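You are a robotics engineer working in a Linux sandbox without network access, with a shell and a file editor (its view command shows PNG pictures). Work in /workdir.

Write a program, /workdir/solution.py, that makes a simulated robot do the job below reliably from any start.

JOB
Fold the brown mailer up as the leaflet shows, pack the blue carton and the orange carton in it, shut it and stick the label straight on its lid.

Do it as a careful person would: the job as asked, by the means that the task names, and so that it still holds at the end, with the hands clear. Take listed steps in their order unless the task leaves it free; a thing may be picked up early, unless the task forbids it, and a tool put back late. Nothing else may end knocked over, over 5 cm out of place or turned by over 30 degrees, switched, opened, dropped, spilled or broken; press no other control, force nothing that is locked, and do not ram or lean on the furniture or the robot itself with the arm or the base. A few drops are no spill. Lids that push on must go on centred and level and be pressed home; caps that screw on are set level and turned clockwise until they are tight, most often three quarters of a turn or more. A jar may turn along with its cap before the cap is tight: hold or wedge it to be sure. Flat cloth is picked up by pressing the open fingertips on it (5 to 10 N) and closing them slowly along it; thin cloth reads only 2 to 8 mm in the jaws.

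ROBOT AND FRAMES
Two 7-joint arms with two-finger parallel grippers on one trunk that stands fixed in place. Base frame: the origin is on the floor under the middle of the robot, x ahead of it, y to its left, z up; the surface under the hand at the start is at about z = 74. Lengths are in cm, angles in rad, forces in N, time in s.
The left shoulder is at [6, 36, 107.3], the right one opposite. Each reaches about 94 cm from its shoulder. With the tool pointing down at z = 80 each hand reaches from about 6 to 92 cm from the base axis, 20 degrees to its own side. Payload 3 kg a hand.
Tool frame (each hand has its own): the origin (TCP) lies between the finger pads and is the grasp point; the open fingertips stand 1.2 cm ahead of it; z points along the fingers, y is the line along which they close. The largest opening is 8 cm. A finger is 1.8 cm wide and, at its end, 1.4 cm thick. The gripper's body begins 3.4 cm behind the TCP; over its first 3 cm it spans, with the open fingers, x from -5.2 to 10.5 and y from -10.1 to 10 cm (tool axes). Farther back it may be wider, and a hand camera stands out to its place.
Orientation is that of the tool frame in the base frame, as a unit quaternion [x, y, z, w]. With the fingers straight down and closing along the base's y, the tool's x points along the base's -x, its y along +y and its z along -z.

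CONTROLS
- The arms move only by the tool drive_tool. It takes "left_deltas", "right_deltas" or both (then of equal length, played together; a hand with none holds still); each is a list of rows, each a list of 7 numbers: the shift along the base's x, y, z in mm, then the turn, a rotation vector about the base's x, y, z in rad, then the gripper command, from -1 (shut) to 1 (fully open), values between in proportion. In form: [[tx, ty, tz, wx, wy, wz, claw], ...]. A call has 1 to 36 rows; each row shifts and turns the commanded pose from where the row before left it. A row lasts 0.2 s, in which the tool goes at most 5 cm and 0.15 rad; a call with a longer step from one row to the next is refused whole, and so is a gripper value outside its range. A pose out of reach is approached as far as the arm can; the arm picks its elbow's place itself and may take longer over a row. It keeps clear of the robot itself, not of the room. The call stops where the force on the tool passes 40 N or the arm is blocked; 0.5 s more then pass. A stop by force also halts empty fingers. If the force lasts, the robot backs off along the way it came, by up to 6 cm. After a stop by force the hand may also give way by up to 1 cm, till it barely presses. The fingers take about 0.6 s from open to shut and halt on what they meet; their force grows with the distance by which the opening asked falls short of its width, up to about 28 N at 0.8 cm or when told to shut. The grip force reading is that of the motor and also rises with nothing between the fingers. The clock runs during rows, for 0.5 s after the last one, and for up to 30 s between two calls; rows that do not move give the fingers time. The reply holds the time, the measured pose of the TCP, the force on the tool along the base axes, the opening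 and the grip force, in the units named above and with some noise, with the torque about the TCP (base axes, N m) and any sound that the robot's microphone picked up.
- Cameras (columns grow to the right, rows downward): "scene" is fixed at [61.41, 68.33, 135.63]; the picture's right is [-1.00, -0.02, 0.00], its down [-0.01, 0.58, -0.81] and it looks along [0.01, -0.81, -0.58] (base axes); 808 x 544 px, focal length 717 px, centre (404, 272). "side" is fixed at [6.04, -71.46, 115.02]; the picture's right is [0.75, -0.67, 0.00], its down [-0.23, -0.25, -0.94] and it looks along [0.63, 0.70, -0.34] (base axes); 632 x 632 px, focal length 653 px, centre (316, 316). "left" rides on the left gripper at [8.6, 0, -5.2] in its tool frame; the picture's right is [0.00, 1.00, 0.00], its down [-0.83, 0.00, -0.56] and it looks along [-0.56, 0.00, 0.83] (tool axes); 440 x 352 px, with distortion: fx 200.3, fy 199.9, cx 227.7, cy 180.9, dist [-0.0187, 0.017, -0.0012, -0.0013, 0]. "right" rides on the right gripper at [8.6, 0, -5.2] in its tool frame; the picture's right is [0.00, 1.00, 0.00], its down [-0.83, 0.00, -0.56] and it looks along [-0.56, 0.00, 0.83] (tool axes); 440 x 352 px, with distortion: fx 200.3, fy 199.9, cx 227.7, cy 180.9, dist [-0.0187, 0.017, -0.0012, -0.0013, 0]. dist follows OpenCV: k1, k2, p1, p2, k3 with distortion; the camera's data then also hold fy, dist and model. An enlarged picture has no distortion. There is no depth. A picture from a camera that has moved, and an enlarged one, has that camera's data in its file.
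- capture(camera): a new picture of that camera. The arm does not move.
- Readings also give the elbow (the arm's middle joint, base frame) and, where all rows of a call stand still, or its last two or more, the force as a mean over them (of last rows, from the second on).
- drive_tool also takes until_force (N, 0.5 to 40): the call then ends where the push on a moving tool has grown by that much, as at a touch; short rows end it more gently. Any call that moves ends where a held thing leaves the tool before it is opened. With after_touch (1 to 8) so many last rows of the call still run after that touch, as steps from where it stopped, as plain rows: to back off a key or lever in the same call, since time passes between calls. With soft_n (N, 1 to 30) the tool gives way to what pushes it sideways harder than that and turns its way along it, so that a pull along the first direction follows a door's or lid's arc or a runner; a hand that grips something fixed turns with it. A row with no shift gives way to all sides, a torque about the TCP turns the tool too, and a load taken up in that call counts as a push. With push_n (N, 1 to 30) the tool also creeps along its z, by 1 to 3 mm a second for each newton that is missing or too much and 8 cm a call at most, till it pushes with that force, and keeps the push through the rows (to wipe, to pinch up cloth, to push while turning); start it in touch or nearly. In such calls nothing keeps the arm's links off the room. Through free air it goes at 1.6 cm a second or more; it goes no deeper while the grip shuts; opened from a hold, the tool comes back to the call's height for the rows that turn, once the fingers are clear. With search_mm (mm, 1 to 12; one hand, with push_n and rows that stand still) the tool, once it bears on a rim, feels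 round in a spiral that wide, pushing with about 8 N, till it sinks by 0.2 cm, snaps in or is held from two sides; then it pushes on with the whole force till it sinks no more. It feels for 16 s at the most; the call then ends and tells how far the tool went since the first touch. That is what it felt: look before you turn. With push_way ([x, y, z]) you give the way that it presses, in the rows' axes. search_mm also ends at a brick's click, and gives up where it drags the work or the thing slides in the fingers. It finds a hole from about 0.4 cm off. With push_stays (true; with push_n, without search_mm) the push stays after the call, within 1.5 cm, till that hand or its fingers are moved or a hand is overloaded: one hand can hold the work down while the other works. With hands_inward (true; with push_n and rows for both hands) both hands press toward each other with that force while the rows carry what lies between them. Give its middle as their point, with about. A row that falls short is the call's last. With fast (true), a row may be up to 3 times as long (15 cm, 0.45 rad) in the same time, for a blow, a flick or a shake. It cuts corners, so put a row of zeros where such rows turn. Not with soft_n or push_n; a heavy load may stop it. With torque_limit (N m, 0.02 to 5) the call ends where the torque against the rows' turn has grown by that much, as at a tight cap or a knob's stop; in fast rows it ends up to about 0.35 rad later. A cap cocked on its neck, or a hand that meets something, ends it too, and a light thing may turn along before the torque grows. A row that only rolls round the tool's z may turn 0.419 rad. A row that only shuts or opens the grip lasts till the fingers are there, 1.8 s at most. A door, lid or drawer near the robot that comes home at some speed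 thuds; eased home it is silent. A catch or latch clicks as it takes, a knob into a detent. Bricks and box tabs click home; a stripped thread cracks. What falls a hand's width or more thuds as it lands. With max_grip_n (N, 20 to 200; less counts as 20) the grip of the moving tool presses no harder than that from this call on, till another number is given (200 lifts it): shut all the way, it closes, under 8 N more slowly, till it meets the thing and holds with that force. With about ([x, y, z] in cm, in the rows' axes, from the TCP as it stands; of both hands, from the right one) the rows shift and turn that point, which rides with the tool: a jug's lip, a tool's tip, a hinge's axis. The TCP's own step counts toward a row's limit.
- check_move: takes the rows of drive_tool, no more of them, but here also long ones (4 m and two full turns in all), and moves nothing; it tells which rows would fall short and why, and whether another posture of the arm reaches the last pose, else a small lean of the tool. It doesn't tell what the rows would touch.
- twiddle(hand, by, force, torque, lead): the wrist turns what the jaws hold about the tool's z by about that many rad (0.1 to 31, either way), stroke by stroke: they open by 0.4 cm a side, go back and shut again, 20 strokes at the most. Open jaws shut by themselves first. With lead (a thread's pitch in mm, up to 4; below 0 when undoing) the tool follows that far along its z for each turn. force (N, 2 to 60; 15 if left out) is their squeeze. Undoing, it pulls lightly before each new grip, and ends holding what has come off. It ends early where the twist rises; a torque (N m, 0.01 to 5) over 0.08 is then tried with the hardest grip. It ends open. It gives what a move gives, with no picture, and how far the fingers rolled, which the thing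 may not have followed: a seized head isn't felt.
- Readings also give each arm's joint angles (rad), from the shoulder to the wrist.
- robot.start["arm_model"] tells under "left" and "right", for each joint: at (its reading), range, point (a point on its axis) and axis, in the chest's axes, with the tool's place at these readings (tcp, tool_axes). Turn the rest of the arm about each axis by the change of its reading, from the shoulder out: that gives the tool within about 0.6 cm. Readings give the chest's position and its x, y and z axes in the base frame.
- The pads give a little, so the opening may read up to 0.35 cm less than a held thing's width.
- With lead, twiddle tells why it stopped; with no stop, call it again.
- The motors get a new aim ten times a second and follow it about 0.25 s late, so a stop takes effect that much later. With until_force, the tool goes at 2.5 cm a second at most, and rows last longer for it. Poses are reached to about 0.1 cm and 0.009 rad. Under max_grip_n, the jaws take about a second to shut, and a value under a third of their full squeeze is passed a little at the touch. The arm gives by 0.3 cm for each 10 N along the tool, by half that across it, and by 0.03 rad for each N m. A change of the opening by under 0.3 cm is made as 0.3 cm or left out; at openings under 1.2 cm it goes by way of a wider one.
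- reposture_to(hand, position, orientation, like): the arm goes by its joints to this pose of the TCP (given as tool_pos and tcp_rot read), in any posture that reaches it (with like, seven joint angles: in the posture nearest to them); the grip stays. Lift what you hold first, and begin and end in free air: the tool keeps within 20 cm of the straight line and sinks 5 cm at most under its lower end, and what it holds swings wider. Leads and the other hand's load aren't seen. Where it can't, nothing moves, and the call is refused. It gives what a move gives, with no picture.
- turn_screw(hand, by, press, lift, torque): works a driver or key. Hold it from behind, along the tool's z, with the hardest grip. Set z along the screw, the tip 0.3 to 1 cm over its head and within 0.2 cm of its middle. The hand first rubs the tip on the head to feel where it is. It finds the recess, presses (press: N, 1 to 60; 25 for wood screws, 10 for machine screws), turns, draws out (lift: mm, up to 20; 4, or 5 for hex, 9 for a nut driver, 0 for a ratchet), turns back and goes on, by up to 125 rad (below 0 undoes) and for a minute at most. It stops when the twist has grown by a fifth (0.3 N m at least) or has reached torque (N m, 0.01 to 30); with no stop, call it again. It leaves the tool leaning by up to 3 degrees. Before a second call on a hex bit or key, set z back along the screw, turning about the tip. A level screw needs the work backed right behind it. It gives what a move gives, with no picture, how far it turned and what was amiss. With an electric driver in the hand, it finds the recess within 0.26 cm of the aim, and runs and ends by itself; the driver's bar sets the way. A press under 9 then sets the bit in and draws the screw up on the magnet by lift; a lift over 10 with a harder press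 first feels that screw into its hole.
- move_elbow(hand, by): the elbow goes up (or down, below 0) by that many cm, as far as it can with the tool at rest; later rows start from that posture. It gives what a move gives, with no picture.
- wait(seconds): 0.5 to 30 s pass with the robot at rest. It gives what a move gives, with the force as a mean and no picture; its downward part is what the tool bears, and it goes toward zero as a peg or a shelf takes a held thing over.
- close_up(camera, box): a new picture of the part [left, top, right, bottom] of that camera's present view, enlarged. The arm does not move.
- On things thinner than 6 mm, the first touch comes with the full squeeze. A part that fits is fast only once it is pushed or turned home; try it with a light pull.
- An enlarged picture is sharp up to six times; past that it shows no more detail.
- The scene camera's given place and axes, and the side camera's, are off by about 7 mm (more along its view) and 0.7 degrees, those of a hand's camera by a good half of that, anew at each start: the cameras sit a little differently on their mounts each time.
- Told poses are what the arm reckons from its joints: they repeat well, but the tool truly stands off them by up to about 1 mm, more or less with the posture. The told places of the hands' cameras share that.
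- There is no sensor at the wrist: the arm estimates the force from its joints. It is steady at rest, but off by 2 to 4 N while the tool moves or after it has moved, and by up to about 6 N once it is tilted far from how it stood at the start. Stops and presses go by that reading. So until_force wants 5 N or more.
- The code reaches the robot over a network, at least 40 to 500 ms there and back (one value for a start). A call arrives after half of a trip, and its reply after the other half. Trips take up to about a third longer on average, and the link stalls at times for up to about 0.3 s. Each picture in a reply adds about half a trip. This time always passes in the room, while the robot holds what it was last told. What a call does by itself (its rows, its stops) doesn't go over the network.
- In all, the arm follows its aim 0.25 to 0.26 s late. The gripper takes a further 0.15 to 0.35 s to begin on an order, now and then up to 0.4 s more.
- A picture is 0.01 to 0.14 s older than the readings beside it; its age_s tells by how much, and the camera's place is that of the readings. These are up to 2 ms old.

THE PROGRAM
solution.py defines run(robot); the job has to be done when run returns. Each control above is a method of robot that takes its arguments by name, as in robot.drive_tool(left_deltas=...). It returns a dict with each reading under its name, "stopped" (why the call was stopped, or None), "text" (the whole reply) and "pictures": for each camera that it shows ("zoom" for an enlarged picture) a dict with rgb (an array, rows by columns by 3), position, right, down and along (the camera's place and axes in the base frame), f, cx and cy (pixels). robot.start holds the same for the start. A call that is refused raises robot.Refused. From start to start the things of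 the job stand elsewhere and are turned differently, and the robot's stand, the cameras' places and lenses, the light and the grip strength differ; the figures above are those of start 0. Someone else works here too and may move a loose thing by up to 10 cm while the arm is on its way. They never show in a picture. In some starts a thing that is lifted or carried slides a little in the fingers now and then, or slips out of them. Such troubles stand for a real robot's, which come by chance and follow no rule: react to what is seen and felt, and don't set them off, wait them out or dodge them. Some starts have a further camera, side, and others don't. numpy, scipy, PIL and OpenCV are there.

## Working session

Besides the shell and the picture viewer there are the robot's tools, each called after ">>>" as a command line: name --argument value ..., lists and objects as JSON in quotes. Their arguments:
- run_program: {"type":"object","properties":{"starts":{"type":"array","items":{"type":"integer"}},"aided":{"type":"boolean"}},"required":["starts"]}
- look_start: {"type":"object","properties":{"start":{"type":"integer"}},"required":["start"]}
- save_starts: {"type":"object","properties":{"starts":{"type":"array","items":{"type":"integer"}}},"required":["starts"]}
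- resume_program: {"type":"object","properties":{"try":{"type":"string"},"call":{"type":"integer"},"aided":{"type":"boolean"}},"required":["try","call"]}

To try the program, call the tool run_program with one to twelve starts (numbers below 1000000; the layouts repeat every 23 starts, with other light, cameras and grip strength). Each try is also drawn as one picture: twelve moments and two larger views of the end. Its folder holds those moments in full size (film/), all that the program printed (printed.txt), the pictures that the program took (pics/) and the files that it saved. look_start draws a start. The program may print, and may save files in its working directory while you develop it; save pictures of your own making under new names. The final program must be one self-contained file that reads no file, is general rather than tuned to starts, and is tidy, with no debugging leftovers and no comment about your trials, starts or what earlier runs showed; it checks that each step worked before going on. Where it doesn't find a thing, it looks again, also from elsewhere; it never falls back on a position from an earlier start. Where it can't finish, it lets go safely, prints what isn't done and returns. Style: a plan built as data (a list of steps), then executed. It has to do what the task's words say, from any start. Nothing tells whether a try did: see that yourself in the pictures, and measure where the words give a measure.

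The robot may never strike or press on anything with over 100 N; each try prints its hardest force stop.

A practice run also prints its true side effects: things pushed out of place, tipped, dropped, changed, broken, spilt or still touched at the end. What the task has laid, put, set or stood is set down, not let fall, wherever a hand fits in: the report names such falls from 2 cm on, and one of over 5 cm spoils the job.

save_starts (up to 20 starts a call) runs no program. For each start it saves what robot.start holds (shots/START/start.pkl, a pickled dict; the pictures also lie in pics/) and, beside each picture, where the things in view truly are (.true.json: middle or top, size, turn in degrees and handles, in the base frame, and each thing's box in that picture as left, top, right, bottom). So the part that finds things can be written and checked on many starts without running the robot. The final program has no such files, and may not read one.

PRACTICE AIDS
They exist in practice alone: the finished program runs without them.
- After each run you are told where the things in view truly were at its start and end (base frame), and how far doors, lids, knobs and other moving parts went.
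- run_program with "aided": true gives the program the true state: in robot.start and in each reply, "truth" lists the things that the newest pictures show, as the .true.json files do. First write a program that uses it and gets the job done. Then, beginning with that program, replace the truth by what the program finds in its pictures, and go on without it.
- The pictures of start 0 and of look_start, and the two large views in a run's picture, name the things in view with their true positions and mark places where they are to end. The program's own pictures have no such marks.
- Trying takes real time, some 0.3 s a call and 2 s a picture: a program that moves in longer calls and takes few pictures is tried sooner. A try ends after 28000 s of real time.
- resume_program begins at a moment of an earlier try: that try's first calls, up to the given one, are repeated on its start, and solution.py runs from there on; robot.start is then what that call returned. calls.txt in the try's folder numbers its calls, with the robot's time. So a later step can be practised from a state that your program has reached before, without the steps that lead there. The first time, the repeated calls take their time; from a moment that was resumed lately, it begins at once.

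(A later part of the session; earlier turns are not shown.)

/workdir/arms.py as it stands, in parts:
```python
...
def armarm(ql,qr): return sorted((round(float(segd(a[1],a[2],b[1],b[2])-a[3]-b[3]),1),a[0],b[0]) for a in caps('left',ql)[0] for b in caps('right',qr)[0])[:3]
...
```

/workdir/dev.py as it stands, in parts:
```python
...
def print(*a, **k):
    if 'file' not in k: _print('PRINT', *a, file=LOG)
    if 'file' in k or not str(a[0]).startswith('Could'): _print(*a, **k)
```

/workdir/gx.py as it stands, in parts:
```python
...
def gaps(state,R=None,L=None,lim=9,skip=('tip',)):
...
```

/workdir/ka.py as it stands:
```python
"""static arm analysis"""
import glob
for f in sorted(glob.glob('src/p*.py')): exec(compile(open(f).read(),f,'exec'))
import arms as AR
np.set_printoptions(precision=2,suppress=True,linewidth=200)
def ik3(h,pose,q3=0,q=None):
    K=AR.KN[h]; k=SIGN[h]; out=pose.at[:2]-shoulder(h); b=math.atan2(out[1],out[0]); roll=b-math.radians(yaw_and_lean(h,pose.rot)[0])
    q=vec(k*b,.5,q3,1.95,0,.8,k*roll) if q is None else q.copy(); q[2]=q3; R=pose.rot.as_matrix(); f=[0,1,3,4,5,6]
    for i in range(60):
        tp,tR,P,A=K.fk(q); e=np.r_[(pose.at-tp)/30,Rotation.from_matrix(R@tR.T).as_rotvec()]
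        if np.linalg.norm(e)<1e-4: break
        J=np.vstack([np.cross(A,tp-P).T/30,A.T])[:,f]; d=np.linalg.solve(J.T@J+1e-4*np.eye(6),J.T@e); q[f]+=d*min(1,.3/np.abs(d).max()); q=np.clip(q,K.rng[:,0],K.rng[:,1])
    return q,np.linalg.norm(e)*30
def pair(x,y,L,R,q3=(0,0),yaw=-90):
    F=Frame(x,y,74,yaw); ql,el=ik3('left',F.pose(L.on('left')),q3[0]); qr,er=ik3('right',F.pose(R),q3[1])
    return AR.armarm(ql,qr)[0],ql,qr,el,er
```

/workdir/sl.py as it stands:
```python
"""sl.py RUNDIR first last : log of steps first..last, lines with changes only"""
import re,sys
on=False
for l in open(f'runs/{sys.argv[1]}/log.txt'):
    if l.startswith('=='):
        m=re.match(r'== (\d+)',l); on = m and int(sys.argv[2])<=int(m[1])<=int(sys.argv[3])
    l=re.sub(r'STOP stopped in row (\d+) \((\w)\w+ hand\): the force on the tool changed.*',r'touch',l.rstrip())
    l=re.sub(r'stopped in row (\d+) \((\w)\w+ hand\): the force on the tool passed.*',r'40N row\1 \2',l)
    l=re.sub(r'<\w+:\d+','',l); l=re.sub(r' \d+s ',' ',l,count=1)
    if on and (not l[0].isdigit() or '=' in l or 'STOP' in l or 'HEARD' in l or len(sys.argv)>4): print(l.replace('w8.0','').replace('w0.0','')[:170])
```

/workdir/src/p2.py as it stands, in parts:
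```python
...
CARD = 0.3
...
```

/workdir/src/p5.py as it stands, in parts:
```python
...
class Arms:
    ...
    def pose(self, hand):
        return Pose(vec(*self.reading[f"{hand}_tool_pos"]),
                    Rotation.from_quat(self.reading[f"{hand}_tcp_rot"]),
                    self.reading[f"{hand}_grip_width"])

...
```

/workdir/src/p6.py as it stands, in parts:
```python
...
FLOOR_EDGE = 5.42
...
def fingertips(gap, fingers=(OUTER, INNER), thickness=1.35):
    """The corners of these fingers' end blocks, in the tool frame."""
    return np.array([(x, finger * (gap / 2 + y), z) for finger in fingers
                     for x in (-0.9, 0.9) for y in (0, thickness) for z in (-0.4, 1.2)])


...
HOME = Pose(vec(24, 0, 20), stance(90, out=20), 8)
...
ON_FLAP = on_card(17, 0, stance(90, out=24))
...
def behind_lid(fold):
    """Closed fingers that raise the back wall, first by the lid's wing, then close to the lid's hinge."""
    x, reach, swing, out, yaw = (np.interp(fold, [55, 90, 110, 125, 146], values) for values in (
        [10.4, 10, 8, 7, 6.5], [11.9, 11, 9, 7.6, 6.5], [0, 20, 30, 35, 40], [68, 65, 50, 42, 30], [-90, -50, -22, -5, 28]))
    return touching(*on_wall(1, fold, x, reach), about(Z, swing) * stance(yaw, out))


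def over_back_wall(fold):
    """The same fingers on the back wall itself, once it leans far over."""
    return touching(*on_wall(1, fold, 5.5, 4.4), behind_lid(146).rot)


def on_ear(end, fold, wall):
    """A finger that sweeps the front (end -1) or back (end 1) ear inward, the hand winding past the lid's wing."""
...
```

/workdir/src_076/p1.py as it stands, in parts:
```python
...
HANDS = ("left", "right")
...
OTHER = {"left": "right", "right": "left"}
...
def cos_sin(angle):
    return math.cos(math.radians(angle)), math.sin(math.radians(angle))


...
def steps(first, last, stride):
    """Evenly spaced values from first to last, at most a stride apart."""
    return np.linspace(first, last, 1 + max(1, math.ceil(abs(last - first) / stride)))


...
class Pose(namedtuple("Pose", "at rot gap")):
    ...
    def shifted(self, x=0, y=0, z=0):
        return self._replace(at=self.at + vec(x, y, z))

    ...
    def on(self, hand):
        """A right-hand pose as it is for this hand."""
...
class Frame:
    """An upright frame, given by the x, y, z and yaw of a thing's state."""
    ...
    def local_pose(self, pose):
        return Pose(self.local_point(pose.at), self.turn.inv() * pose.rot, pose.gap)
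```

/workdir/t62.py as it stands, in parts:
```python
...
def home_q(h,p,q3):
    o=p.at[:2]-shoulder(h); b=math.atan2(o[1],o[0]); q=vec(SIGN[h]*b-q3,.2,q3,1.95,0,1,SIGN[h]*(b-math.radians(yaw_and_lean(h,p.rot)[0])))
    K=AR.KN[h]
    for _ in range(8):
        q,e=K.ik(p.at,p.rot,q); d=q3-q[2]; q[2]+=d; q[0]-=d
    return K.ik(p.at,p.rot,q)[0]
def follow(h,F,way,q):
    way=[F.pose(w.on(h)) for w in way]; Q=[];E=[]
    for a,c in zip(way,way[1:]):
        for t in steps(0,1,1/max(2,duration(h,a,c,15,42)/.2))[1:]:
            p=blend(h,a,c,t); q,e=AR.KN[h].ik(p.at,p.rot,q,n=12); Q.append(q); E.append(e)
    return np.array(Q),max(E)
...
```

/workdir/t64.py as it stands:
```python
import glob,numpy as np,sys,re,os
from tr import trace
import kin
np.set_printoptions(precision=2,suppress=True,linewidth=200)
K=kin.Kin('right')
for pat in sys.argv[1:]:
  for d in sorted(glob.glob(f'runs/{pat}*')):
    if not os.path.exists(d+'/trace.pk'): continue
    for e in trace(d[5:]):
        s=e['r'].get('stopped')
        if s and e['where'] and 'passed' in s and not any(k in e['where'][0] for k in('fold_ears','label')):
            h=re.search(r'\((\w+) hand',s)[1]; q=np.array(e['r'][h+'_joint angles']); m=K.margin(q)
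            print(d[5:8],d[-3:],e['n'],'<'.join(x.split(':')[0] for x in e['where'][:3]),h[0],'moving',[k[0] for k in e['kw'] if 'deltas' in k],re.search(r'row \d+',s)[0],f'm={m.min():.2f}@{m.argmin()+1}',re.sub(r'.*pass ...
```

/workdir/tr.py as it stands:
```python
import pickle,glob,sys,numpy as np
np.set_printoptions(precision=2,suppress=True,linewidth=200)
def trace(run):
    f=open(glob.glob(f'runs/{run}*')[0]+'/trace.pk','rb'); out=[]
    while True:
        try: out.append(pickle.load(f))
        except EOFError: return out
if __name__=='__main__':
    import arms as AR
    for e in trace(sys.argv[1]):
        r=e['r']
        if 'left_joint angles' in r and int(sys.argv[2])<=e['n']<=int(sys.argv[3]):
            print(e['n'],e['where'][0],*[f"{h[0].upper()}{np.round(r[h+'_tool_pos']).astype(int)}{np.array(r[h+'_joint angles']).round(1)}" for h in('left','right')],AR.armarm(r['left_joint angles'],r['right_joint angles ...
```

```bash
cd /workdir && cat > t68.py <<'E'
from t62 import *
for h in HANDS:
  for q3 in (0,-.3,-.55,-.8):
    print(h,'q3',q3)
    for bx in (55.5,57,61):
        out=''
        for by in (-26,-16,-8,2,10):
            F=Frame(bx,by,74,-90); HF=Frame(63,np.clip(by,-26,10),74,-90); H=HF.pose(HOME.on(h)); q=home_q(h,H,q3); s=on_ear(1,-30,79); f=on_ear(-1,-28,86)
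            o=OTHER[h]; Ho=HF.pose(HOME.on(o)); qo=follow(o,F,[F.local_pose(Ho).on(o),ON_FLAP.shifted(z=10),ON_FLAP],home_q(o,Ho,.2))[0][-1]
            way=[F.local_pose(H).on(h)]+[s.shifted(5,0,14),s.shifted(4,0,7),s.shifted(x=4),s]+[on_ear(1,a,79) for a in steps(-12.5,150,25)]+[on_ear(1,78,79),on_ear(1,78,79).shifted(1,-1.5,7),f.shifted(0,-1,8),f]+[on_ear(-1,a,86) for a in steps(-28,145,44)]
            Q,e=follow(h,F,way,q); d=min(AR.armarm(*((x,qo) if h=='left' else (qo,x)))[0][0] for x in Q[::3])
            out+=f' | {by}: q5 {Q[:,4].max():.1f} q6 {Q[:,5].min():+.1f} e{e:.0f} d{d:+.0f}'
        print(' ',bx,out)
E
python3 t68.py 2>&1 | tail -34
```

```text
left q3 0
  55.5  | -26: q5 1.1 q6 +0.1 e0 d+10 | -16: q5 1.3 q6 -0.0 e0 d+9 | -8: q5 1.5 q6 -0.1 e0 d+6 | 2: q5 2.4 q6 -0.6 e2 d+1 | 10: q5 2.4 q6 -0.6 e2 d+2
  57  | -26: q5 1.1 q6 +0.1 e0 d+10 | -16: q5 1.2 q6 +0.0 e0 d+9 | -8: q5 1.3 q6 -0.1 e0 d+6 | 2: q5 1.7 q6 -0.1 e0 d+2 | 10: q5 1.7 q6 -0.1 e0 d+0
  61  | -26: q5 1.0 q6 +0.2 e0 d+10 | -16: q5 1.1 q6 +0.1 e0 d+9 | -8: q5 1.2 q6 +0.0 e0 d+6 | 2: q5 1.3 q6 +0.0 e0 d+3 | 10: q5 1.4 q6 +0.0 e0 d+1
left q3 -0.3
  55.5  | -26: q5 1.2 q6 +0.2 e0 d+10 | -16: q5 1.4 q6 +0.1 e0 d+9 | -8: q5 1.6 q6 +0.0 e0 d+6 | 2: q5 1.8 q6 -0.0 e0 d+2 | 10: q5 1.8 q6 -0.0 e0 d-0
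  57  | -26: q5 1.2 q6 +0.2 e0 d+10 | -16: q5 1.3 q6 +0.1 e0 d+8 | -8: q5 1.5 q6 +0.0 e0 d+6 | 2: q5 1.7 q6 +0.0 e0 d+2 | 10: q5 1.7 q6 +0.0 e0 d+0
  61  | -26: q5 1.1 q6 +0.3 e0 d+10 | -16: q5 1.2 q6 +0.2 e0 d+8 | -8: q5 1.4 q6 +0.1 e0 d+6 | 2: q5 1.5 q6 +0.1 e0 d+2 | 10: q5 1.6 q6 +0.1 e0 d+1
left q3 -0.55
  55.5  | -26: q5 1.3 q6 +0.3 e0 d+10 | -16: q5 1.5 q6 +0.2 e0 d+8 | -8: q5 1.7 q6 +0.1 e0 d+5 | 2: q5 1.8 q6 +0.1 e0 d+1 | 10: q5 1.8 q6 +0.1 e0 d-0
  57  | -26: q5 1.3 q6 +0.3 e0 d+10 | -16: q5 1.5 q6 +0.2 e0 d+8 | -8: q5 1.6 q6 +0.1 e0 d+5 | 2: q5 1.8 q6 +0.1 e0 d+1 | 10: q5 1.8 q6 +0.1 e0 d-0
  61  | -26: q5 1.2 q6 +0.4 e0 d+10 | -16: q5 1.4 q6 +0.3 e0 d+8 | -8: q5 1.5 q6 +0.2 e0 d+5 | 2: q5 1.6 q6 +0.2 e0 d+2 | 10: q5 1.6 q6 +0.2 e0 d+1
left q3 -0.8
  55.5  | -26: q5 1.5 q6 +0.4 e0 d+10 | -16: q5 1.7 q6 +0.3 e0 d+8 | -8: q5 1.8 q6 +0.2 e0 d+5 | 2: q5 1.9 q6 +0.2 e0 d+1 | 10: q5 1.9 q6 +0.2 e0 d-0
  57  | -26: q5 1.5 q6 +0.4 e0 d+10 | -16: q5 1.6 q6 +0.3 e0 d+8 | -8: q5 1.7 q6 +0.2 e0 d+5 | 2: q5 1.8 q6 +0.2 e0 d+1 | 10: q5 1.8 q6 +0.2 e0 d-0
  61  | -26: q5 1.4 q6 +0.5 e0 d+10 | -16: q5 1.5 q6 +0.4 e0 d+7 | -8: q5 1.6 q6 +0.3 e0 d+4 | 2: q5 1.7 q6 +0.3 e0 d+1 | 10: q5 1.7 q6 +0.3 e0 d+0
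right q3 0
  55.5  | -26: q5 1.5 q6 -0.0 e0 d+6 | -16: q5 1.7 q6 -0.1 e0 d+1 | -8: q5 2.4 q6 -0.6 e2 d+2 | 2: q5 2.5 q6 -0.6 e2 d+1 | 10: q5 1.4 q6 -0.1 e0 d+7
  57  | -26: q5 1.4 q6 -0.0 e0 d+5 | -16: q5 1.6 q6 -0.1 e0 d+1 | -8: q5 1.7 q6 -0.1 e0 d+1 | 2: q5 1.6 q6 -0.1 e0 d+4 | 10: q5 1.3 q6 -0.1 e0 d+7
  61  | -26: q5 1.3 q6 +0.1 e0 d+4 | -16: q5 1.4 q6 +0.1 e0 d+2 | -8: q5 1.4 q6 +0.0 e0 d+1 | 2: q5 1.3 q6 +0.0 e0 d+4 | 10: q5 1.2 q6 +0.0 e0 d+7
right q3 -0.3
  55.5  | -26: q5 1.6 q6 +0.1 e0 d+6 | -16: q5 1.7 q6 -0.0 e0 d+1 | -8: q5 1.8 q6 -0.1 e0 d+0 | 2: q5 1.8 q6 -0.0 e0 d+4 | 10: q5 1.6 q6 +0.0 e0 d+7
  57  | -26: q5 1.5 q6 +0.1 e0 d+6 | -16: q5 1.7 q6 +0.0 e0 d+1 | -8: q5 1.8 q6 +0.0 e0 d+0 | 2: q5 1.7 q6 +0.0 e0 d+3 | 10: q5 1.5 q6 +0.1 e0 d+6
  61  | -26: q5 1.4 q6 +0.1 e0 d+5 | -16: q5 1.5 q6 +0.1 e0 d+1 | -8: q5 1.6 q6 +0.1 e0 d+1 | 2: q5 1.5 q6 +0.1 e0 d+3 | 10: q5 1.3 q6 +0.1 e0 d+6
right q3 -0.55
  55.5  | -26: q5 1.6 q6 +0.2 e0 d+6 | -16: q5 1.8 q6 +0.1 e0 d+2 | -8: q5 1.8 q6 +0.1 e0 d-0 | 2: q5 1.8 q6 +0.1 e0 d+3 | 10: q5 1.6 q6 +0.1 e0 d+6
  57  | -26: q5 1.6 q6 +0.2 e0 d+6 | -16: q5 1.7 q6 +0.1 e0 d+1 | -8: q5 1.8 q6 +0.1 e0 d+0 | 2: q5 1.7 q6 +0.1 e0 d+3 | 10: q5 1.6 q6 +0.2 e0 d+6
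  61  | -26: q5 1.5 q6 +0.2 e0 d+5 | -16: q5 1.6 q6 +0.2 e0 d+1 | -8: q5 1.6 q6 +0.2 e0 d+1 | 2: q5 1.6 q6 +0.2 e0 d+3 | 10: q5 1.5 q6 +0.2 e0 d+6
right q3 -0.8
  55.5  | -26: q5 1.7 q6 +0.3 e0 d+6 | -16: q5 1.8 q6 +0.2 e0 d+2 | -8: q5 1.9 q6 +0.2 e0 d-0 | 2: q5 1.8 q6 +0.2 e0 d+2 | 10: q5 1.7 q6 +0.2 e0 d+6
  57  | -26: q5 1.7 q6 +0.3 e0 d+6 | -16: q5 1.8 q6 +0.2 e0 d+2 | -8: q5 1.8 q6 +0.2 e0 d-0 | 2: q5 1.8 q6 +0.2 e0 d+2 | 10: q5 1.7 q6 +0.3 e0 d+5
  61  | -26: q5 1.6 q6 +0.3 e0 d+5 | -16: q5 1.7 q6 +0.3 e0 d+2 | -8: q5 1.7 q6 +0.3 e0 d+0 | 2: q5 1.7 q6 +0.3 e0 d+2 | 10: q5 1.6 q6 +0.3 e0 d+5
```

```bash
cd /workdir && python3 sl.py 085_start280 6 6 all | cut -c1-220 | head -60; python3 sl.py 082_start222 6 6 | cut -c1-220 | head -20; grep -h "fold_back:1450" runs/08[45]*/log.txt | grep "bw=" | cut -c1-150
```

```text
== 6 fold the back wall up (call 103)
104 fold_back:1445 L[-1,-1,-1] R[-2,0,1]
106 land:1162 L[-2,-1,1]
107 land:1163 L[-2,0,0] Lo=0 Lt=0 Li=0 M=(46.0,-7.5,0.2,-92) touch
108 land:1164 L[-7,0,19]
109 fold_back:1449 L[-8,0,22] R[0,-1,12] bw=140 l=11 Lbe=-4 Li=1 Rbe=-5 Ro=0 M=(46.0,-7.5,0.1,-92)
110 fold_back:1450 R[0,-2,4]w1.0 bw=141 l=2 Lbe=-13 Li=0 Rbe=-13 M=(45.3,-7.3,0.1,-94) STOP 40N row10 r
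PRINT Could not fold the back wall up this time: 40N row10 r
113 let_go:1142 L[-6,0,19] bw=140 l=1 Lbe=-10 Rbe=-10
114 let_go:1152 L[-7,0,19] R[0,0,4]
115 let_go:1153 L[-7,0,19] R[-1,-2,0] bw=107 l=2 Lbe=-3 Rbe=-3
116 let_go:1152 L[-6,1,19]
117 let_go:1153 L[-1,-1,-2] bw=105 M=(45.0,-7.4,0.2,-96)
118 go_home:1128 L[-2,-1,-1] R[-2,-1,0] l=1 M=(43.9,-7.7,0.1,-102)
LOOK err [-0.1  -0.04  0.19] bw=105(-27) Lbe=-3 Rbe=-3
121 fold_back:1445 L[-2,-1,0] R[-2,-2,1]
123 land:1162 L[-2,1,0] bw=79
124 land:1163 L[-2,0,1] M=(43.9,-7.7,0.2,-102) touch
125 land:1164 L[-6,1,19]
126 fold_back:1449 L[-6,1,19] R[-2,-1,10] bw=140 l=10 Lbe=-6 Li=1 Rbe=-6 M=(43.9,-7.7,0.1,-102)
127 fold_back:1450 R[0,-3,3]w1.0 bw=142 l=1 Lbe=-15 Li=0 Rbe=-15 M=(43.2,-7.5,0.1,-104) STOP 40N row11 r
PRINT Could not fold the back wall up this time: 40N row11 r
130 let_go:1142 L[-7,1,21] bw=140 Lbe=-11 Rbe=-11 M=(43.2,-7.5,0.2,-104)
131 let_go:1152 L[-7,1,21] R[2,0,3] Lbe=-10 Rbe=-10
132 let_go:1153 L[-6,1,20] R[-1,-2,0] bw=107 l=2 Lbe=-5 Li=1 Rbe=-5
133 let_go:1152 L[-6,1,21]
134 let_go:1153 L[-2,-1,-1] bw=104 Li=0 M=(42.7,-7.5,0.2,-108)
135 go_home:1128 L[-3,-1,0] R[-2,0,0] l=1 M=(42.1,-7.7,0.1,-113)
LOOK err [-0.17 -0.07 -0.5 ] bw=104(-24) Rbe=-5(-8)
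138 fold_back:1445 L[-2,0,0] R[0,-1,1]
140 land:1162 L[-3,-1,0]
141 land:1163 L[-2,0,0] M=(42.1,-7.7,0.2,-113) touch
142 land:1164 L[-9,2,20]
143 fold_back:1449 L[-8,1,20] R[-1,-2,9] bw=141 l=9 Lbe=-8 Li=1 Rbe=-8 M=(42.1,-7.7,0.1,-113)
144 fold_back:1450 L[-8,2,19] R[5,-8,7] bw=152 l=3 Lbe=-40 Lt=-1 Rbe=-40 Ro=1 M=(41.9,-7.7,0.1,-114)
145 fold_back:1450 L[-7,2,19] R[5,-7,7] l=2 Lbe=-44 Rbe=-44
146 fold_back:1452 L[-8,2,20] R[-1,-2,0] bw=90 Lbe=-20 Rbe=-20 M=(41.9,-7.7,0.2,-114)
147 fold_back:1454 L[-2,-1,-2] Li=0
148 go_home:1128 L[-2,-1,-1] R[-2,-1,1] l=1
LOOK err [-0.14 -0.   -0.13] bw=90 Lbe=-20 Rbe=-20
== 6 fold the back wall up (call 102)
106 land:1157 L[0,-1,0] Lo=0 Lt=0 Li=0 M=(45.5,-3.0,0.2,-91) touch
108 fold_back:1440 L[-2,0,21] R[-2,-4,12] bw=140 l=11 Lbe=-6 Lt=-1 Li=1 Rbe=-6 M=(45.5,-3.0,0.1,-91)
109 fold_back:1441 R[0,-4,2]w1.0 bw=143 l=2 Lbe=-18 Lt=0 Li=0 Rbe=-18 M=(45.1,-2.9,0.1,-92) STOP 40N row11 r
PRINT Could not fold the back wall up this time: 40N row11 r
112 let_go:1146 L[-1,-2,2] bw=142 Lbe=-15 Rbe=-15
113 let_go:1147 L[0,-2,-2] Rbe=-14 M=(45.0,-2.9,0.1,-92)
115 let_go:1147 R[-1,-1,-1] bw=86 Lbe=-5 Rbe=-5 M=(39.9,-3.1,0.2,-125)
116 go_home:1125 L[1,-2,0] R[-2,-1,-1] l=1 M=(39.9,-3.1,0.1,-125)
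LOOK err [ 0.1   0.15 -0.55] bw=86(-5) Lbe=-5 Rbe=-5(-8) Rw=9(-15)
95 206s fold_back:1450 L[-4,-1,20]w8.0 R[5,0,9]w0.0 bw=149 l=2 Lbe=-30 Rbe=-30 Ro=1 M=(60.1,8.7,0.1,-92)
96 208s fold_back:1450 L[-4,0,20]w8.0 R[5,-1,8]w0.0 bw=150 Lbe=-33 Rbe=-33
109 220s fold_back:1450 L[-2,2,20]w8.0 R[8,-4,8]w0.0 bw=151 l=2 Lbe=-38 Rbe=-38 Ro=1 M=(45.7,-23.8,0.1,-90)
110 223s fold_back:1450 L[-2,2,20]w8.0 R[8,-5,7]w0.0 bw=152 Lbe=-42 Rbe=-42
79 165s fold_back:1450 L[-6,4,20]w8.0 R[7,-3,5]w0.0 bw=148 l=1 Lbe=-28 Rbe=-28 M=(55.5,-7.6,0.1,-91)
107 206s fold_back:1450 L[-5,2,20]w8.0 R[7,-2,9]w0.0 bw=151 l=3 Lbe=-39 Li=0 Rbe=-39 Ro=1 M=(49.9,-7.5,0.1,-93)
108 208s fold_back:1450 L[-5,2,20]w8.0 R[6,-2,8]w0.0 bw=152 l=2 Lbe=-43 Rbe=-43
95 203s fold_back:1450 L[-4,1,19]w8.0 R[10,-2,5]w0.0 bw=151 l=2 Lbe=-38 Li=0 Rbe=-38 Ro=1 M=(46.4,2.8,0.1,-90)
96 206s fold_back:1450 L[-5,1,19]w8.0 R[9,-2,4]w0.0 bw=152 Lbe=-42 Rbe=-42 M=(46.3,2.8,0.1,-90)
95 179s fold_back:1450 L[-4,4,20]w8.0 R[8,-1,9]w0.0 bw=151 l=3 Lbe=-40 Lt=-1 Rbe=-40 Ro=1 M=(51.4,-7.7,0.1,-94)
96 181s fold_back:1450 L[-3,4,20]w8.0 R[8,-1,8]w0.0 bw=152 l=2 Lbe=-44 Rbe=-44
95 190s fold_back:1450 L[-4,-1,20]w8.0 R[6,-3,5]w0.0 bw=148 l=1 Lbe=-27 Rbe=-27 M=(49.9,7.9,0.1,-90)
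110 214s fold_back:1450 R[0,-2,4]w1.0 bw=141 l=2 Lbe=-13 Li=0 Rbe=-13 M=(45.3,-7.3,0.1,-94) STOP stopped in row 10 (right hand): the force on the tool
127 249s fold_back:1450 R[0,-3,3]w1.0 bw=142 l=1 Lbe=-15 Li=0 Rbe=-15 M=(43.2,-7.5,0.1,-104) STOP stopped in row 11 (right hand): the force on the too
144 289s fold_back:1450 L[-8,2,19]w8.0 R[5,-8,7]w0.0 bw=152 l=3 Lbe=-40 Lt=-1 Rbe=-40 Ro=1 M=(41.9,-7.7,0.1,-114)
96 203s fold_back:1450 L[-6,1,20]w8.0 R[7,-6,9]w0.0 bw=151 l=2 Lbe=-40 Li=0 Rbe=-40 Ro=1 M=(51.3,-23.7,0.1,-93)
97 205s fold_back:1450 L[-6,1,19]w8.0 R[7,-6,8]w0.0 bw=152 l=1 Lbe=-44 Rbe=-44
96 208s fold_back:1450 L[-4,2,20]w8.0 R[8,-6,7]w0.0 bw=148 l=1 Lbe=-28 Lt=0 Rbe=-28 M=(55.7,-7.3,0.1,-91)
68 158s fold_back:1450 L[-3,-1,20]w8.0 R[8,0,6]w0.0 bw=150 l=3 Lbe=-33 Rbe=-33 Ro=1 M=(50.0,-7.7,0.1,-87)
80 162s fold_back:1450 L[-3,3,21]w7.9 R[8,-2,9]w0.0 bw=151 l=3 Lbe=-38 Li=0 Rbe=-38 Ro=1 M=(55.5,2.1,0.1,-90)
81 165s fold_back:1450 L[-4,3,21]w7.9 R[7,-2,8]w0.0 bw=152 l=2 Lbe=-42 Rbe=-42 M=(55.4,2.1,0.1,-90)
108 207s fold_back:1450 L[-3,2,20]w8.0 R[8,-3,6]w0.0 bw=149 l=1 Lbe=-30 Rbe=-30 M=(50.0,-23.8,0.1,-89)
81 190s fold_back:1450 L[-7,-1,19]w8.0 R[7,-5,11]w0.0 bw=150 l=3 Lbe=-34 Rbe=-34 Ro=1 M=(54.8,10.3,0.1,-85)
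82 193s fold_back:1450 L[-7,-1,19]w8.0 R[6,-5,10]w0.0 bw=151 Lbe=-38 Rbe=-38
113 250s fold_back:1450 L[-5,2,20]w8.0 R[9,-5,7]w0.0 bw=148 l=1 Lbe=-28 Rbe=-28 M=(49.8,-7.4,0.1,-93)
114 253s fold_back:1450 L[-5,2,20]w8.0 R[8,-5,7]w0.0 bw=149 Lbe=-30 Rbe=-30 M=(49.7,-7.4,0.1,-93)
86 195s fold_back:1450 L[-7,-1,21]w8.0 R[6,-1,7]w0.0 bw=149 l=2 Lbe=-30 Rbe=-30 Ro=1 M=(55.0,-7.1,0.1,-89)
```

```bash
cd /workdir && python3 - <<'E'
from tr import *
for e in trace('085_start280'):
    if e['n'] in (109,110,126,127,143,144):
        r=e['r']; print(e['n'],e['where'][0],r['right_tool_pos'],r['right_ft_force'],r['right_moment'],r['right_grip_width'],r['right_grasp_force'],r['stopped'],np.round(r['right_joint angles'],2)); 
        if e['n']==110: print(np.array(e['kw']['right_deltas'])[:16].round(2))
E
cat > t69.py <<'E'
from t52 import *
for f in (143,151,160): print(f,over_back_wall(f).at.round(2))
print(behind_lid(145).at.round(2), behind_lid(137).at.round(2))
E
python3 t69.py; cat gx.py | head -40; ls runs/085_start280/pics | sed -n 1,200p | grep -E "11[0-3]|12[89]"
```

```text
109 fold_back:1449 [46.97, -13.83, 79.58] [-0.4, -0.6, 11.9] [0.06, 0.0, 0.04] 0.0 25.2 None [-0.15  0.46  0.5   2.36  0.51  0.63 -1.25]
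110 fold_back:1450 [48.49, -12.9, 78.11] [0.4, -2.5, 4.4] [0.01, 0.13, 0.03] 1.03 1.0 stopped in row 10 (right hand): the force on the tool passed its limit at 40 N (the readings are from after the stop); the commanded pose is now the measured one [-0.12  0.52  0.48  2.3   0.46  0.61 -1.25]
[[ 4.03  1.9  -2.28  0.   -0.    0.01 -1.  ]
 [ 4.03  1.9  -2.28  0.   -0.    0.01 -1.  ]
 [ 4.03  1.9  -2.28  0.   -0.    0.01 -1.  ]
 [ 4.03  1.9  -2.28  0.   -0.    0.01 -1.  ]
 [ 4.03  1.9  -2.28  0.   -0.    0.01 -1.  ]
 [-3.8   0.55 -2.06  0.   -0.   -0.   -1.  ]
 [-3.8   0.55 -2.06 -0.    0.    0.   -1.  ]
 [-3.42  0.56 -1.67  0.   -0.   -0.   -1.  ]
 [-3.42  0.56 -1.67 -0.    0.    0.   -1.  ]
 [ 0.    0.    0.    0.    0.    0.   -1.  ]
 [ 0.    0.    0.    0.    0.    0.   -1.  ]
 [ 0.    0.    0.    0.    0.    0.   -1.  ]
 [ 0.    0.    0.    0.    0.    0.   -1.  ]
 [ 0.    0.    0.    0.    0.    0.   -1.  ]
 [ 0.    0.    0.    0.    0.    0.   -1.  ]
 [ 0.    0.    0.    0.    0.    0.   -1.  ]]
126 fold_back:1449 [43.8, -14.33, 79.5] [-2.2, -1.2, 10.1] [0.05, -0.02, 0.01] 0.0 24.0 None [-0.02  0.36  0.42  2.48  0.82  0.55 -1.33]
127 fold_back:1450 [45.41, -13.69, 78.01] [-0.5, -2.7, 3.3] [0.01, -0.07, -0.03] 1.01 0.2 stopped in row 11 (right hand): the force on the tool passed its limit at 40 N (the readings are from after the stop); the commanded pose is now the measured one [-0.01  0.44  0.41  2.43  0.78  0.51 -1.34]
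143 fold_back:1449 [40.47, -14.04, 79.55] [-1.2, -1.9, 9.3] [0.13, -0.13, 0.05] 0.0 24.2 None [ 0.27  0.28  0.21  2.58  1.23  0.5  -1.44]
144 fold_back:1450 [41.81, -13.49, 77.72] [5.4, -7.5, 7.4] [0.04, -0.12, -0.04] 0.0 24.4 None [ 0.28  0.36  0.22  2.52  1.24  0.46 -1.49]
143 [5.4  3.22 4.09]
151 [5.31 2.46 3.68]
160 [5.22 1.77 3.34]
[6.41 1.23 5.23] [6.7  1.56 6.09]
from dry import *
import ka
def gaps(state,R=None,L=None,lim=9,skip=('tip',)):
    ang={SHORT[k]:v for k,v in state.items()}; B=geom.box(ang)+[geom.bx('table',(-45,45),(-45,50),(0,3))]; out=[]
    Hs=[geom.hand(t,*q) for t,q in(('L',L and L.on('left')),('R',R)) if q is not None]
    for H in Hs:
        for a in H:
            if not any(k in a.name for k in skip): out+=[(round(float(geom.dist(a,b)),2),a.name,b.name) for b in B]
    if len(Hs)==2: out+=[(round(float(geom.dist(a,b)),2),a.name,b.name) for a in Hs[0] for b in Hs[1]]
    return sorted(out)
128_right.json
128_right.png
```

```bash
cd /workdir && cat > t69.py <<'E'
from t52 import *
for f,b,e in ((143,141,-6),(151,146,-20),(160,150,-40)):
    s={'front':88,'back':b,'lid':2,'left back ear':e,'right back ear':e,'right wing':9,'left front ear':-15,'right front ear':-15}
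    print(f,gaps(s,over_back_wall(f),ON_FLAP,skip=('zzz',))[:9])
E
python3 t69.py; grep -n -B1 -A3 "^110 " runs/085_start280/calls.txt | cut -c1-200; ls runs/085_start280/pics | head -70 | tr '\n' ' '; python3 t64.py 085 | cut -c1-200
```

```text
143 [(-0.14, 'Rtip+', 'bw'), (0.0, 'Ltip+', 'liw'), (0.0, 'Ltip-', 'liw'), (0.01, 'Rtip+', 'l'), (0.08, 'Rtip-', 'bw'), (0.3, 'Ltip+', 'table'), (0.3, 'Ltip-', 'table'), (0.73, 'Ltip+', 'lwt'), (0.73, 'Ltip-', 'lwt')]
151 [(-0.29, 'Rtip+', 'bw'), (-0.28, 'Rtip+', 'l'), (-0.15, 'Rtip-', 'bw'), (0.0, 'Ltip+', 'liw'), (0.0, 'Ltip-', 'liw'), (0.3, 'Ltip+', 'table'), (0.3, 'Ltip-', 'table'), (0.72, 'Rtip-', 'l'), (0.73, 'Ltip+', 'lwt')]
160 [(-0.51, 'Rtip+', 'bw'), (-0.5, 'Rtip+', 'l'), (-0.15, 'Rtip-', 'bw'), (0.0, 'Ltip+', 'liw'), (0.0, 'Ltip-', 'liw'), (0.3, 'Ltip+', 'table'), (0.3, 'Ltip-', 'table'), (0.36, 'Rtip-', 'l'), (0.73, 'Ltip+', 'lwt')]
109-109 211.4 s drive_tool
110:110 214.0 s drive_tool
111-111 214.2 s capture
112-112 214.5 s capture
113-113 216.3 s drive_tool
000_left.json 000_left.png 000_right.json 000_right.png 000_scene.json 000_scene.png 000_side.json 000_side.png 001_scene.json 001_scene.png 003_left.json 003_left.png 004_right.json 004_right.png 006_left.json 006_left.png 008_right.json 008_right.png 010_left.json 010_left.png 011_right.json 011_right.png 014_left.json 014_left.png 015_right.json 015_right.png 017_left.json 017_left.png 018_right.json 018_right.png 021_right.json 021_right.png 031_left.json 031_left.png 032_right.json 032_right.png 034_right.json 034_right.png 038_right.json 038_right.png 052_left.json 052_left.png 053_right.json 053_right.png 056_left.json 056_left.png 057_right.json 057_right.png 067_left.json 067_left.png 068_right.json 068_right.png 072_left.json 072_left.png 073_right.json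 073_right.png 086_left.json 086_left.png 087_right.json 087_right.png 090_right.json 090_right.png 105_left.json 105_left.png 106_right.json 106_right.png 109_left.json 109_left.png 127_left.json 127_left.png 085 280 110 fold_back r moving ['r'] row 10 m=0.74@4  its limit at 40 N (the readings are from after the stop); t
085 280 127 fold_back r moving ['r'] row 11 m=0.61@4  its limit at 40 N (the readings are from after the stop); t
085 287 51 slide r moving ['l', 'r'] row 10 m=0.50@4  its limit at 40 N (the readings are from after the stop); t
085 297 25 slide r moving ['l', 'r'] row 36 m=0.52@4  its limit at 40 N (the readings are from after the stop); t
```

```bash
cd /workdir && cat > t69.py <<'E'
from t52 import *
def rel(p,f):
    c,s=cos_sin(f); P=p.at+p.rot.apply(fingertips(0)); P=P[[1,3,5,7,9,11,13,15]]
    d=P-[0,FLOOR_EDGE,CARD/2]; return np.c_[P[:,0],d@[0,c,s],d@[0,s,-c]-CARD/2]
for f,w in ((143,141),(151,145),(160,150)):
    r=rel(over_back_wall(f),w); print(f,w,[tuple(x.round(2).tolist()) for x in r[np.argsort(r[:,2])][:5]])
r=rel(behind_lid(145),141); print([tuple(x.round(2).tolist()) for x in r[np.argsort(r[:,2])][:5]])
E
python3 t69.py
```

```text
143 141 [(5.35, 5.26, -0.18), (5.73, 3.99, 0.08), (5.73, 3.99, 0.08), (6.12, 2.72, 0.34), (3.77, 4.94, 0.61)]
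151 145 [(5.26, 5.64, -0.59), (5.65, 4.35, -0.42), (5.65, 4.35, -0.42), (6.03, 3.07, -0.25), (3.68, 5.27, 0.18)]
160 150 [(5.17, 6.08, -0.73), (5.55, 4.79, -0.67), (5.55, 4.79, -0.67), (5.94, 3.49, -0.61), (3.59, 5.64, 0.01)]
[(6.3, 7.55, -0.53), (6.72, 6.28, -0.3), (6.72, 6.28, -0.3), (7.14, 5.02, -0.06), (4.74, 7.18, 0.29)]
```

```bash
cd /workdir && python3 sl.py 085_start287 3 3 all | cut -c1-200 | head -40; python3 sl.py 085_start297 3 3 all | cut -c1-200 | head -40; ls runs/085_start287; sed -n 120,201p src/p7.py
```

```text
== 3 slide the mailer to the table's edge (call 30)
31 slide:1391 L[-1,0,0] R[0,-2,1]
34 slide:1394 L[0,-1,2] R[0,-1,1]
35 slide:1397 L[-1,-1,2]  touch
36 slide:1399 L[-1,-2,0]
37 slide:1397 R[0,0,0]  touch
38 slide:1399 R[0,-1,1]
39 slide:1402 L[-1,-3,0] R[1,0,0] Rt=-1 Ri=-1 M=(51.4,-4.4,0.2,-145)
40 go_home:1128 L[-1,-1,0] R[1,0,1]
LOOK err [-0.11 -0.01  0.2 ]
43 slide:1391 L[-1,0,0] R[1,0,1]
46 slide:1394 L[-1,-1,1] R[1,0,1]
47 slide:1397 L[0,-1,1]  touch
48 slide:1399 L[-1,-1,1]
49 slide:1397 R[1,0,0]
50 slide:1399 R[2,0,0]
51 slide:1402 L[-1,2,1] R[-1,-3,0]w0.8 Lfe=1 Rt=0 Ri=0 M=(50.5,-4.7,0.2,-127) STOP 40N row10 r
PRINT Could not slide the mailer to the table's edge this time: 40N row10 r
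54 let_go:1152 L[0,-1,1] Lfe=0 M=(50.4,-4.9,0.2,-126)
55 let_go:1153 L[0,-1,-1]
56 let_go:1152 R[-1,-2,0]
57 let_go:1153 R[0,0,0]
58 go_home:1128 L[-2,-2,-3] R[0,-1,0]
59 go_home:1136 R[0,0,0]
LOOK err [-0.02  0.05 -0.55]
62 slide:1391 L[0,0,0] R[1,-2,-2]
65 slide:1394 L[0,0,1] R[-1,0,0]
66 slide:1397 L[-1,-1,2]  touch
67 slide:1399 L[-2,-1,0]
68 slide:1397 R[1,0,-2]  touch
69 slide:1399 R[-1,-1,0]
70 slide:1402 L[-2,-1,-1] R[0,0,0] M=(50.2,-8.0,0.2,-92)
71 go_home:1128 L[0,-1,-1] R[1,0,-1]
72 go_home:1136 R[1,0,0]
LOOK err [-0.03  0.07 -0.43]
== 3 slide the mailer to the table's edge (call 16)
17 slide:1391 L[-1,-1,-2] R[-2,-1,0]
20 slide:1394 L[0,-2,1] R[-3,-1,-2]
21 slide:1397 L[0,-1,1]  touch
22 slide:1399 L[-1,-1,-1]
23 slide:1397 R[-1,0,0]  touch
24 slide:1399 R[-2,1,-2]
25 slide:1402 L[0,3,-1] R[0,-2,0]w0.4 Lfe=-1 Lbe=1 Lw=1 M=(56.8,-21.9,0.2,-28) STOP 40N row36 r
PRINT Could not slide the mailer to the table's edge this time: 40N row36 r
28 let_go:1152 L[0,3,-2]
29 let_go:1153 L[-2,0,-2]
30 let_go:1152 R[-2,-1,0]
31 let_go:1153 R[-3,-1,-1]
32 go_home:1128 L[0,-1,-2] R[-2,1,1]
LOOK err [ 0.04 -0.03 -0.33]
35 slide:1391 L[-1,0,-1] R[-3,2,-1]
38 slide:1394 L[1,-2,0] R[-1,0,0]
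39 slide:1397 L[-1,-2,0]
40 slide:1399 L[-2,0,-3]
41 slide:1397 R[-1,1,1]  touch
42 slide:1399 R[-1,0,-1]
43 slide:1402 L[0,-3,0] R[-2,1,-3] Lbe=0 Rfe=1 M=(55.1,-7.6,0.2,-89)
44 go_home:1128 L[-1,-1,-1] R[0,-1,-1]
45 go_home:1136 R[-2,-2,-1]
LOOK err [ 0.03 -0.01 -0.19]
calls.txt
cap_018.pk
cap_235.pk
cap_253.pk
cap_339.pk
cap_346.pk
conf_033.pk
conf_045.pk
conf_064.pk
conf_076.pk
conf_090.pk
conf_108.pk
conf_121.pk
conf_134.pk
conf_156.pk
conf_175.pk
conf_205.pk
conf_241.pk
conf_259.pk
conf_270.pk
conf_285.pk
conf_299.pk
conf_310.pk
conf_321.pk
conf_329.pk
conf_349.pk
film
film.png
log.txt
look_016.pk
look_030.pk
look_042.pk
look_061.pk
look_074.pk
look_088.pk
look_106.pk
look_119.pk
look_131.pk
look_153.pk
look_173.pk
look_203.pk
look_233.pk
look_251.pk
look_268.pk
look_283.pk
look_297.pk
look_308.pk
look_319.pk
look_327.pk
look_337.pk
look_365.pk
pics
printed.txt
solution.py
state_00.pk
state_01.pk
state_02.pk
state_03.pk
state_04.pk
state_05.pk
state_06.pk
state_07.pk
state_08.pk
state_09.pk
state_10.pk
state_11.pk
state_12.pk
state_13.pk
state_14.pk
state_15.pk
state_16.pk
state_17.pk
state_18.pk
state_19.pk
state_20.pk
state_21.pk
survey_013.pk
trace.pk


def in_nook(states, nook, side, rot, slack):
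    """Closed fingertips on the table, in a concave corner of the flat mailer, for each of its states."""
    sole = rot.apply(SOLE)
    depth = sole[:, 2].min()
    sole = sole[sole[:, 2] < depth + 0.2] * [1, 1, 0]
    corner = vec(SIGN[side] * NOOKS[nook][0], NOOKS[nook][1], 0)
    x, y, z, yaw = np.array([[state[name] for name in ("x", "y", "z", "yaw")] for state in states]).T
    turns = Rotation.from_rotvec(np.outer(np.radians(yaw), Z)).as_matrix()
    outward = np.sign(corner)
    offsets = outward * (slack - (sole @ turns * outward).min(1))
    return Pose(np.c_[x, y, z - depth] + np.einsum("nij,nj->ni", turns, corner + offsets), rot, 0)


def stretch_kept(margins):
    """For how many states the margins stay positive, and the least margin among them."""
    margins = np.minimum.accumulate(margins)
    return (margins >= 0).sum(), margins[margins >= 0].min(initial=3)


def best_hold(route, room, hand, nook, side, rots=None):
    """The hold in this nook that the hand can keep longest, with its margins and places."""
    holds = []
    for rot in rots or [attitude(SIGN[hand] * yaw) for yaw in (0, 30, 60, 90, 120, 150, 180, -30)]:
        pose = in_nook(route, nook, side, rot, 0.9)
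        margins = comfort(hand, pose, room)
        holds.append((stretch_kept(margins), (nook, side, rot), margins, pose.at[:, :2]))
    return max(holds, key=lambda hold: hold[0])[1:]


def choose_cage(route, room):
    """The two opposite nooks by which the hands take the mailer farthest along its route.

    Returns each hand's nook, side and orientation, and the part of the route that they cover.
    """
    def beside_arm(hand, own, other):
        arm, out = own - shoulder(hand), other - shoulder(hand)
        return SIGN[hand] * (arm[:, 0] * out[:, 1] - arm[:, 1] * out[:, 0]) / np.linalg.norm(arm, axis=1)

    cages = []
    for nooks, sides in product(NOOK_PAIRS, (HANDS, HANDS[::-1])):
        holds, margins, (left, right) = zip(*map(partial(best_hold, route, room), HANDS, nooks, sides))
        apart = np.maximum(beside_arm("left", left, right), beside_arm("right", right, left))
        cages.append((stretch_kept(np.min([*margins, apart - 17], 0)), dict(zip(HANDS, holds))))
    (count, _), cage = max(cages, key=lambda cage: cage[0])
    return cage, route[:count]


def choose_slide(box, site, room):
    """A cage if one makes headway; else one finger's short push toward the middle, after which one does."""
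    whole = slide_route(box, site)
    cage, route = choose_cage(whole, room)
    if len(route) >= min(len(whole), 4):
        return cage, route
    pushes = []
    for hand, nook, side, lean in product(HANDS, NOOKS, HANDS, (0, 9, 18)):
        way = Frame(**box).turn.apply(SPIN_CENTRE - [SIGN[side] * NOOKS[nook][0], NOOKS[nook][1], 0])
        route = [dict(box, x=box["x"] + x, y=box["y"] + y)
                 for x, y, _ in np.outer(steps(0, 5.5, 1.5), way / np.linalg.norm(way))]
        leaning = [about(Z, math.degrees(math.atan2(way[1], way[0]))) * attitude(yaw, lean) for yaw in (0, 180)]
        hold, margins, _ = best_hold(route, room, hand, nook, side, lean and leaning)
        if margins.min() >= 0 and room[footprint(mailer_solids(route[-1]))].min() > 0:
            onward = choose_cage(slide_route(route[-1], site), room)[1]
            distance = math.hypot(route[-1]["x"] - site["x"], route[-1]["y"] - site["y"])
            pushes.append((len(onward) - lean / 9 - distance, {hand: hold}, route))
    if not pushes:
        raise Trouble("there is no room for a finger beside the mailer")
    return max(pushes, key=lambda push: push[0])[1:]


def carton_grip(carton, room):
    """The right hand's best grip, in the carton's frame: upright across its short side if possible."""
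    def merit(grip):
        pose = Frame(**carton).pose(grip)
        yaw, *lean = yaw_and_lean("right", pose.rot)
        return (min(comfort("right", pose, room), 1) - abs(yaw - 30) / 900
                - np.linalg.norm(lean) / 60 - 0.3 * (grip.gap > CARTON[0]))

    return max((Pose(about(Z, yaw).apply([0, -0.4 + lean / 25, 2 - lean / 150]),
                     about(Z, yaw) * stance(back=lean), CARTON[yaw // 90 % 2])
                for yaw in (0, 90, 180, 270) for lean in (0, 20, 34)), key=merit)
```

```bash
cd /workdir && python3 - <<'E'
from tr import *
for run,ns in (('085_start287',(48,49,50,51)),('085_start297',(22,23,24,25))):
  for e in trace(run):
    if e['n'] in ns:
        r=e['r']; print(e['n'],e['where'][0],'R',r['right_tool_pos'],'L',r['left_tool_pos'])
        if e['n']==ns[-1]:
            d=np.array(e['kw']['right_deltas'])[:,:3].cumsum(0)/10+p; print(len(d),d[::3].round(2).tolist())
        p=np.array(r['right_tool_pos'])
E
grep "site" runs/085_start287/log.txt runs/085_start297/log.txt; python3 t64.py 08 | grep slide | cut -c1-70;  python3 t64.py 07 | grep slide | cut -c1-70; grep -c "slide:.*M=" runs/08[2-5]*/log.txt | awk -F: '{s+=$2} END {print s}'
```

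```text
48 slide:1399 R [42.76, -20.06, 75.65] L [59.92, 11.23, 75.37]
49 slide:1397 R [42.76, -20.11, 74.58] L [59.92, 11.21, 75.37]
50 slide:1399 R [42.75, -20.11, 75.28] L [59.92, 11.22, 75.37]
51 slide:1402 R [46.78, -21.26, 75.35] L [52.72, 12.4, 75.37]
20 [[42.92, -19.13, 75.28], [43.64, -18.39, 75.28], [45.88, -20.5, 75.28], [48.48, -22.03, 75.28], [51.28, -22.95, 75.28], [54.15, -23.25, 75.28], [57.35, -23.21, 75.28]]
22 slide:1399 R [76.35, -39.95, 75.72] L [50.92, -15.35, 75.34]
23 slide:1397 R [76.3, -39.97, 75.19] L [51.0, -15.36, 75.36]
24 slide:1399 R [76.43, -39.93, 75.29] L [51.0, -15.36, 75.36]
25 slide:1402 R [48.95, -23.07, 75.52] L [62.28, 7.4, 75.27]
36 [[75.98, -39.05, 75.29], [73.6, -35.63, 75.29], [71.22, -32.2, 75.29], [68.84, -28.78, 75.29], [66.46, -25.36, 75.29], [62.76, -27.23, 75.29], [58.72, -28.21, 75.29], [54.57, -28.26, 75.29], [50.52, -27.37, 75.29], [46.81, -25.61, 75.29], [43.62, -23.1, 75.29], [48.12, -23.1, 75.29]]
runs/085_start287/log.txt:  site {'x': np.float64(50.95), 'y': -8, 'z': 74.0, 'yaw': -90} bench 58.5
runs/085_start297/log.txt:  site {'x': np.float64(55.95), 'y': -8, 'z': 74.0, 'yaw': -90} bench 57
082 230 46 slide r moving ['r'] row 12 m=0.57@2  its limit at 40 N (th
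082 230 55 slide r moving ['r'] row 11 m=0.60@2  its limit at 40 N (th
082 230 78 slide r moving ['r'] row 6 m=0.46@4  its limit at 40 N (the
085 287 51 slide r moving ['l', 'r'] row 10 m=0.50@4  its limit at 40 
085 297 25 slide r moving ['l', 'r'] row 36 m=0.52@4  its limit at 40 
074 124 75 slide r moving ['r'] row 5 m=0.60@4  its limit at 40 N (the
074 130 89 slide l moving ['l'] row 4 m=0.36@4  its limit at 40 N (the
074 130 93 slide r moving ['r'] row 4 m=0.70@4  its limit at 40 N (the
074 130 107 slide l moving ['l'] row 4 m=0.41@4  its limit at 40 N (th
074 130 111 slide r moving ['r'] row 4 m=0.63@4  its limit at 40 N (th
074 132 81 slide l moving ['l'] row 4 m=1.01@4  its limit at 40 N (the
074 133 51 slide r moving ['l', 'r'] row 4 m=0.65@6  its limit at 40 N
074 133 72 slide r moving ['l', 'r'] row 13 m=0.76@6  its limit at 40 
074 133 119 slide r moving ['r'] row 5 m=0.65@6  its limit at 40 N (th
075 138 38 slide r moving ['r'] row 4 m=0.58@4  its limit at 40 N (the
075 138 67 slide l moving ['l'] row 4 m=0.62@4  its limit at 40 N (the
075 143 106 slide r moving ['r'] row 4 m=0.77@4  its limit at 40 N (th
075 144 51 slide l moving ['l'] row 4 m=0.87@2  its limit at 40 N (the
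075 147 107 slide r moving ['r'] row 4 m=0.35@4  its limit at 40 N (th
075 151 106 slide l moving ['l'] row 5 m=0.73@4  its limit at 40 N (th
075 153 83 slide l moving ['l'] row 4 m=0.82@2  its limit at 40 N (the
075 153 101 slide r moving ['r'] row 4 m=0.53@4  its limit at 40 N (th
075 157 77 slide l moving ['l'] row 4 m=0.88@2  its limit at 40 N (the
075 157 81 slide r moving ['r'] row 4 m=0.25@4  its limit at 40 N (the
076 173 48 slide r moving ['l', 'r'] row 13 m=0.48@4  its limit at 40 
076 178 38 slide l moving ['l'] row 6 m=0.59@2  its limit at 40 N (the
076 179 39 slide r moving ['l', 'r'] row 10 m=0.95@2  its limit at 40 
076 179 55 slide r moving ['l', 'r'] row 15 m=0.74@2  its limit at 40 
076 181 70 slide r moving ['l', 'r'] row 16 m=1.00@2  its limit at 40 
076 181 86 slide r moving ['l', 'r'] row 12 m=0.44@4  its limit at 48 
078 197 49 slide l moving ['l'] row 4 m=0.90@2  its limit at 40 N (the
078 197 78 slide l moving ['l'] row 4 m=0.66@4  its limit at 40 N (the
078 199 49 slide l moving ['l'] row 4 m=0.82@2  its limit at 40 N (the
078 200 78 slide r moving ['r'] row 4 m=0.99@2  its limit at 40 N (the
078 205 25 slide r moving ['l', 'r'] row 36 m=0.53@4  its limit at 40 
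078 205 43 slide r moving ['l', 'r'] row 27 m=0.50@4  its limit at 40 
078 206 23 slide r moving ['r'] row 4 m=0.93@4  its limit at 40 N (the
078 214 23 slide r moving ['r'] row 4 m=0.91@4  its limit at 40 N (the
078 217 37 slide l moving ['l', 'r'] row 14 m=0.54@4  its limit at 40 
078 218 49 slide r moving ['r'] row 4 m=0.41@4  its limit at 40 N (the
078 218 53 slide l moving ['l', 'r'] row 19 m=0.63@4  its limit at 40 
69
```

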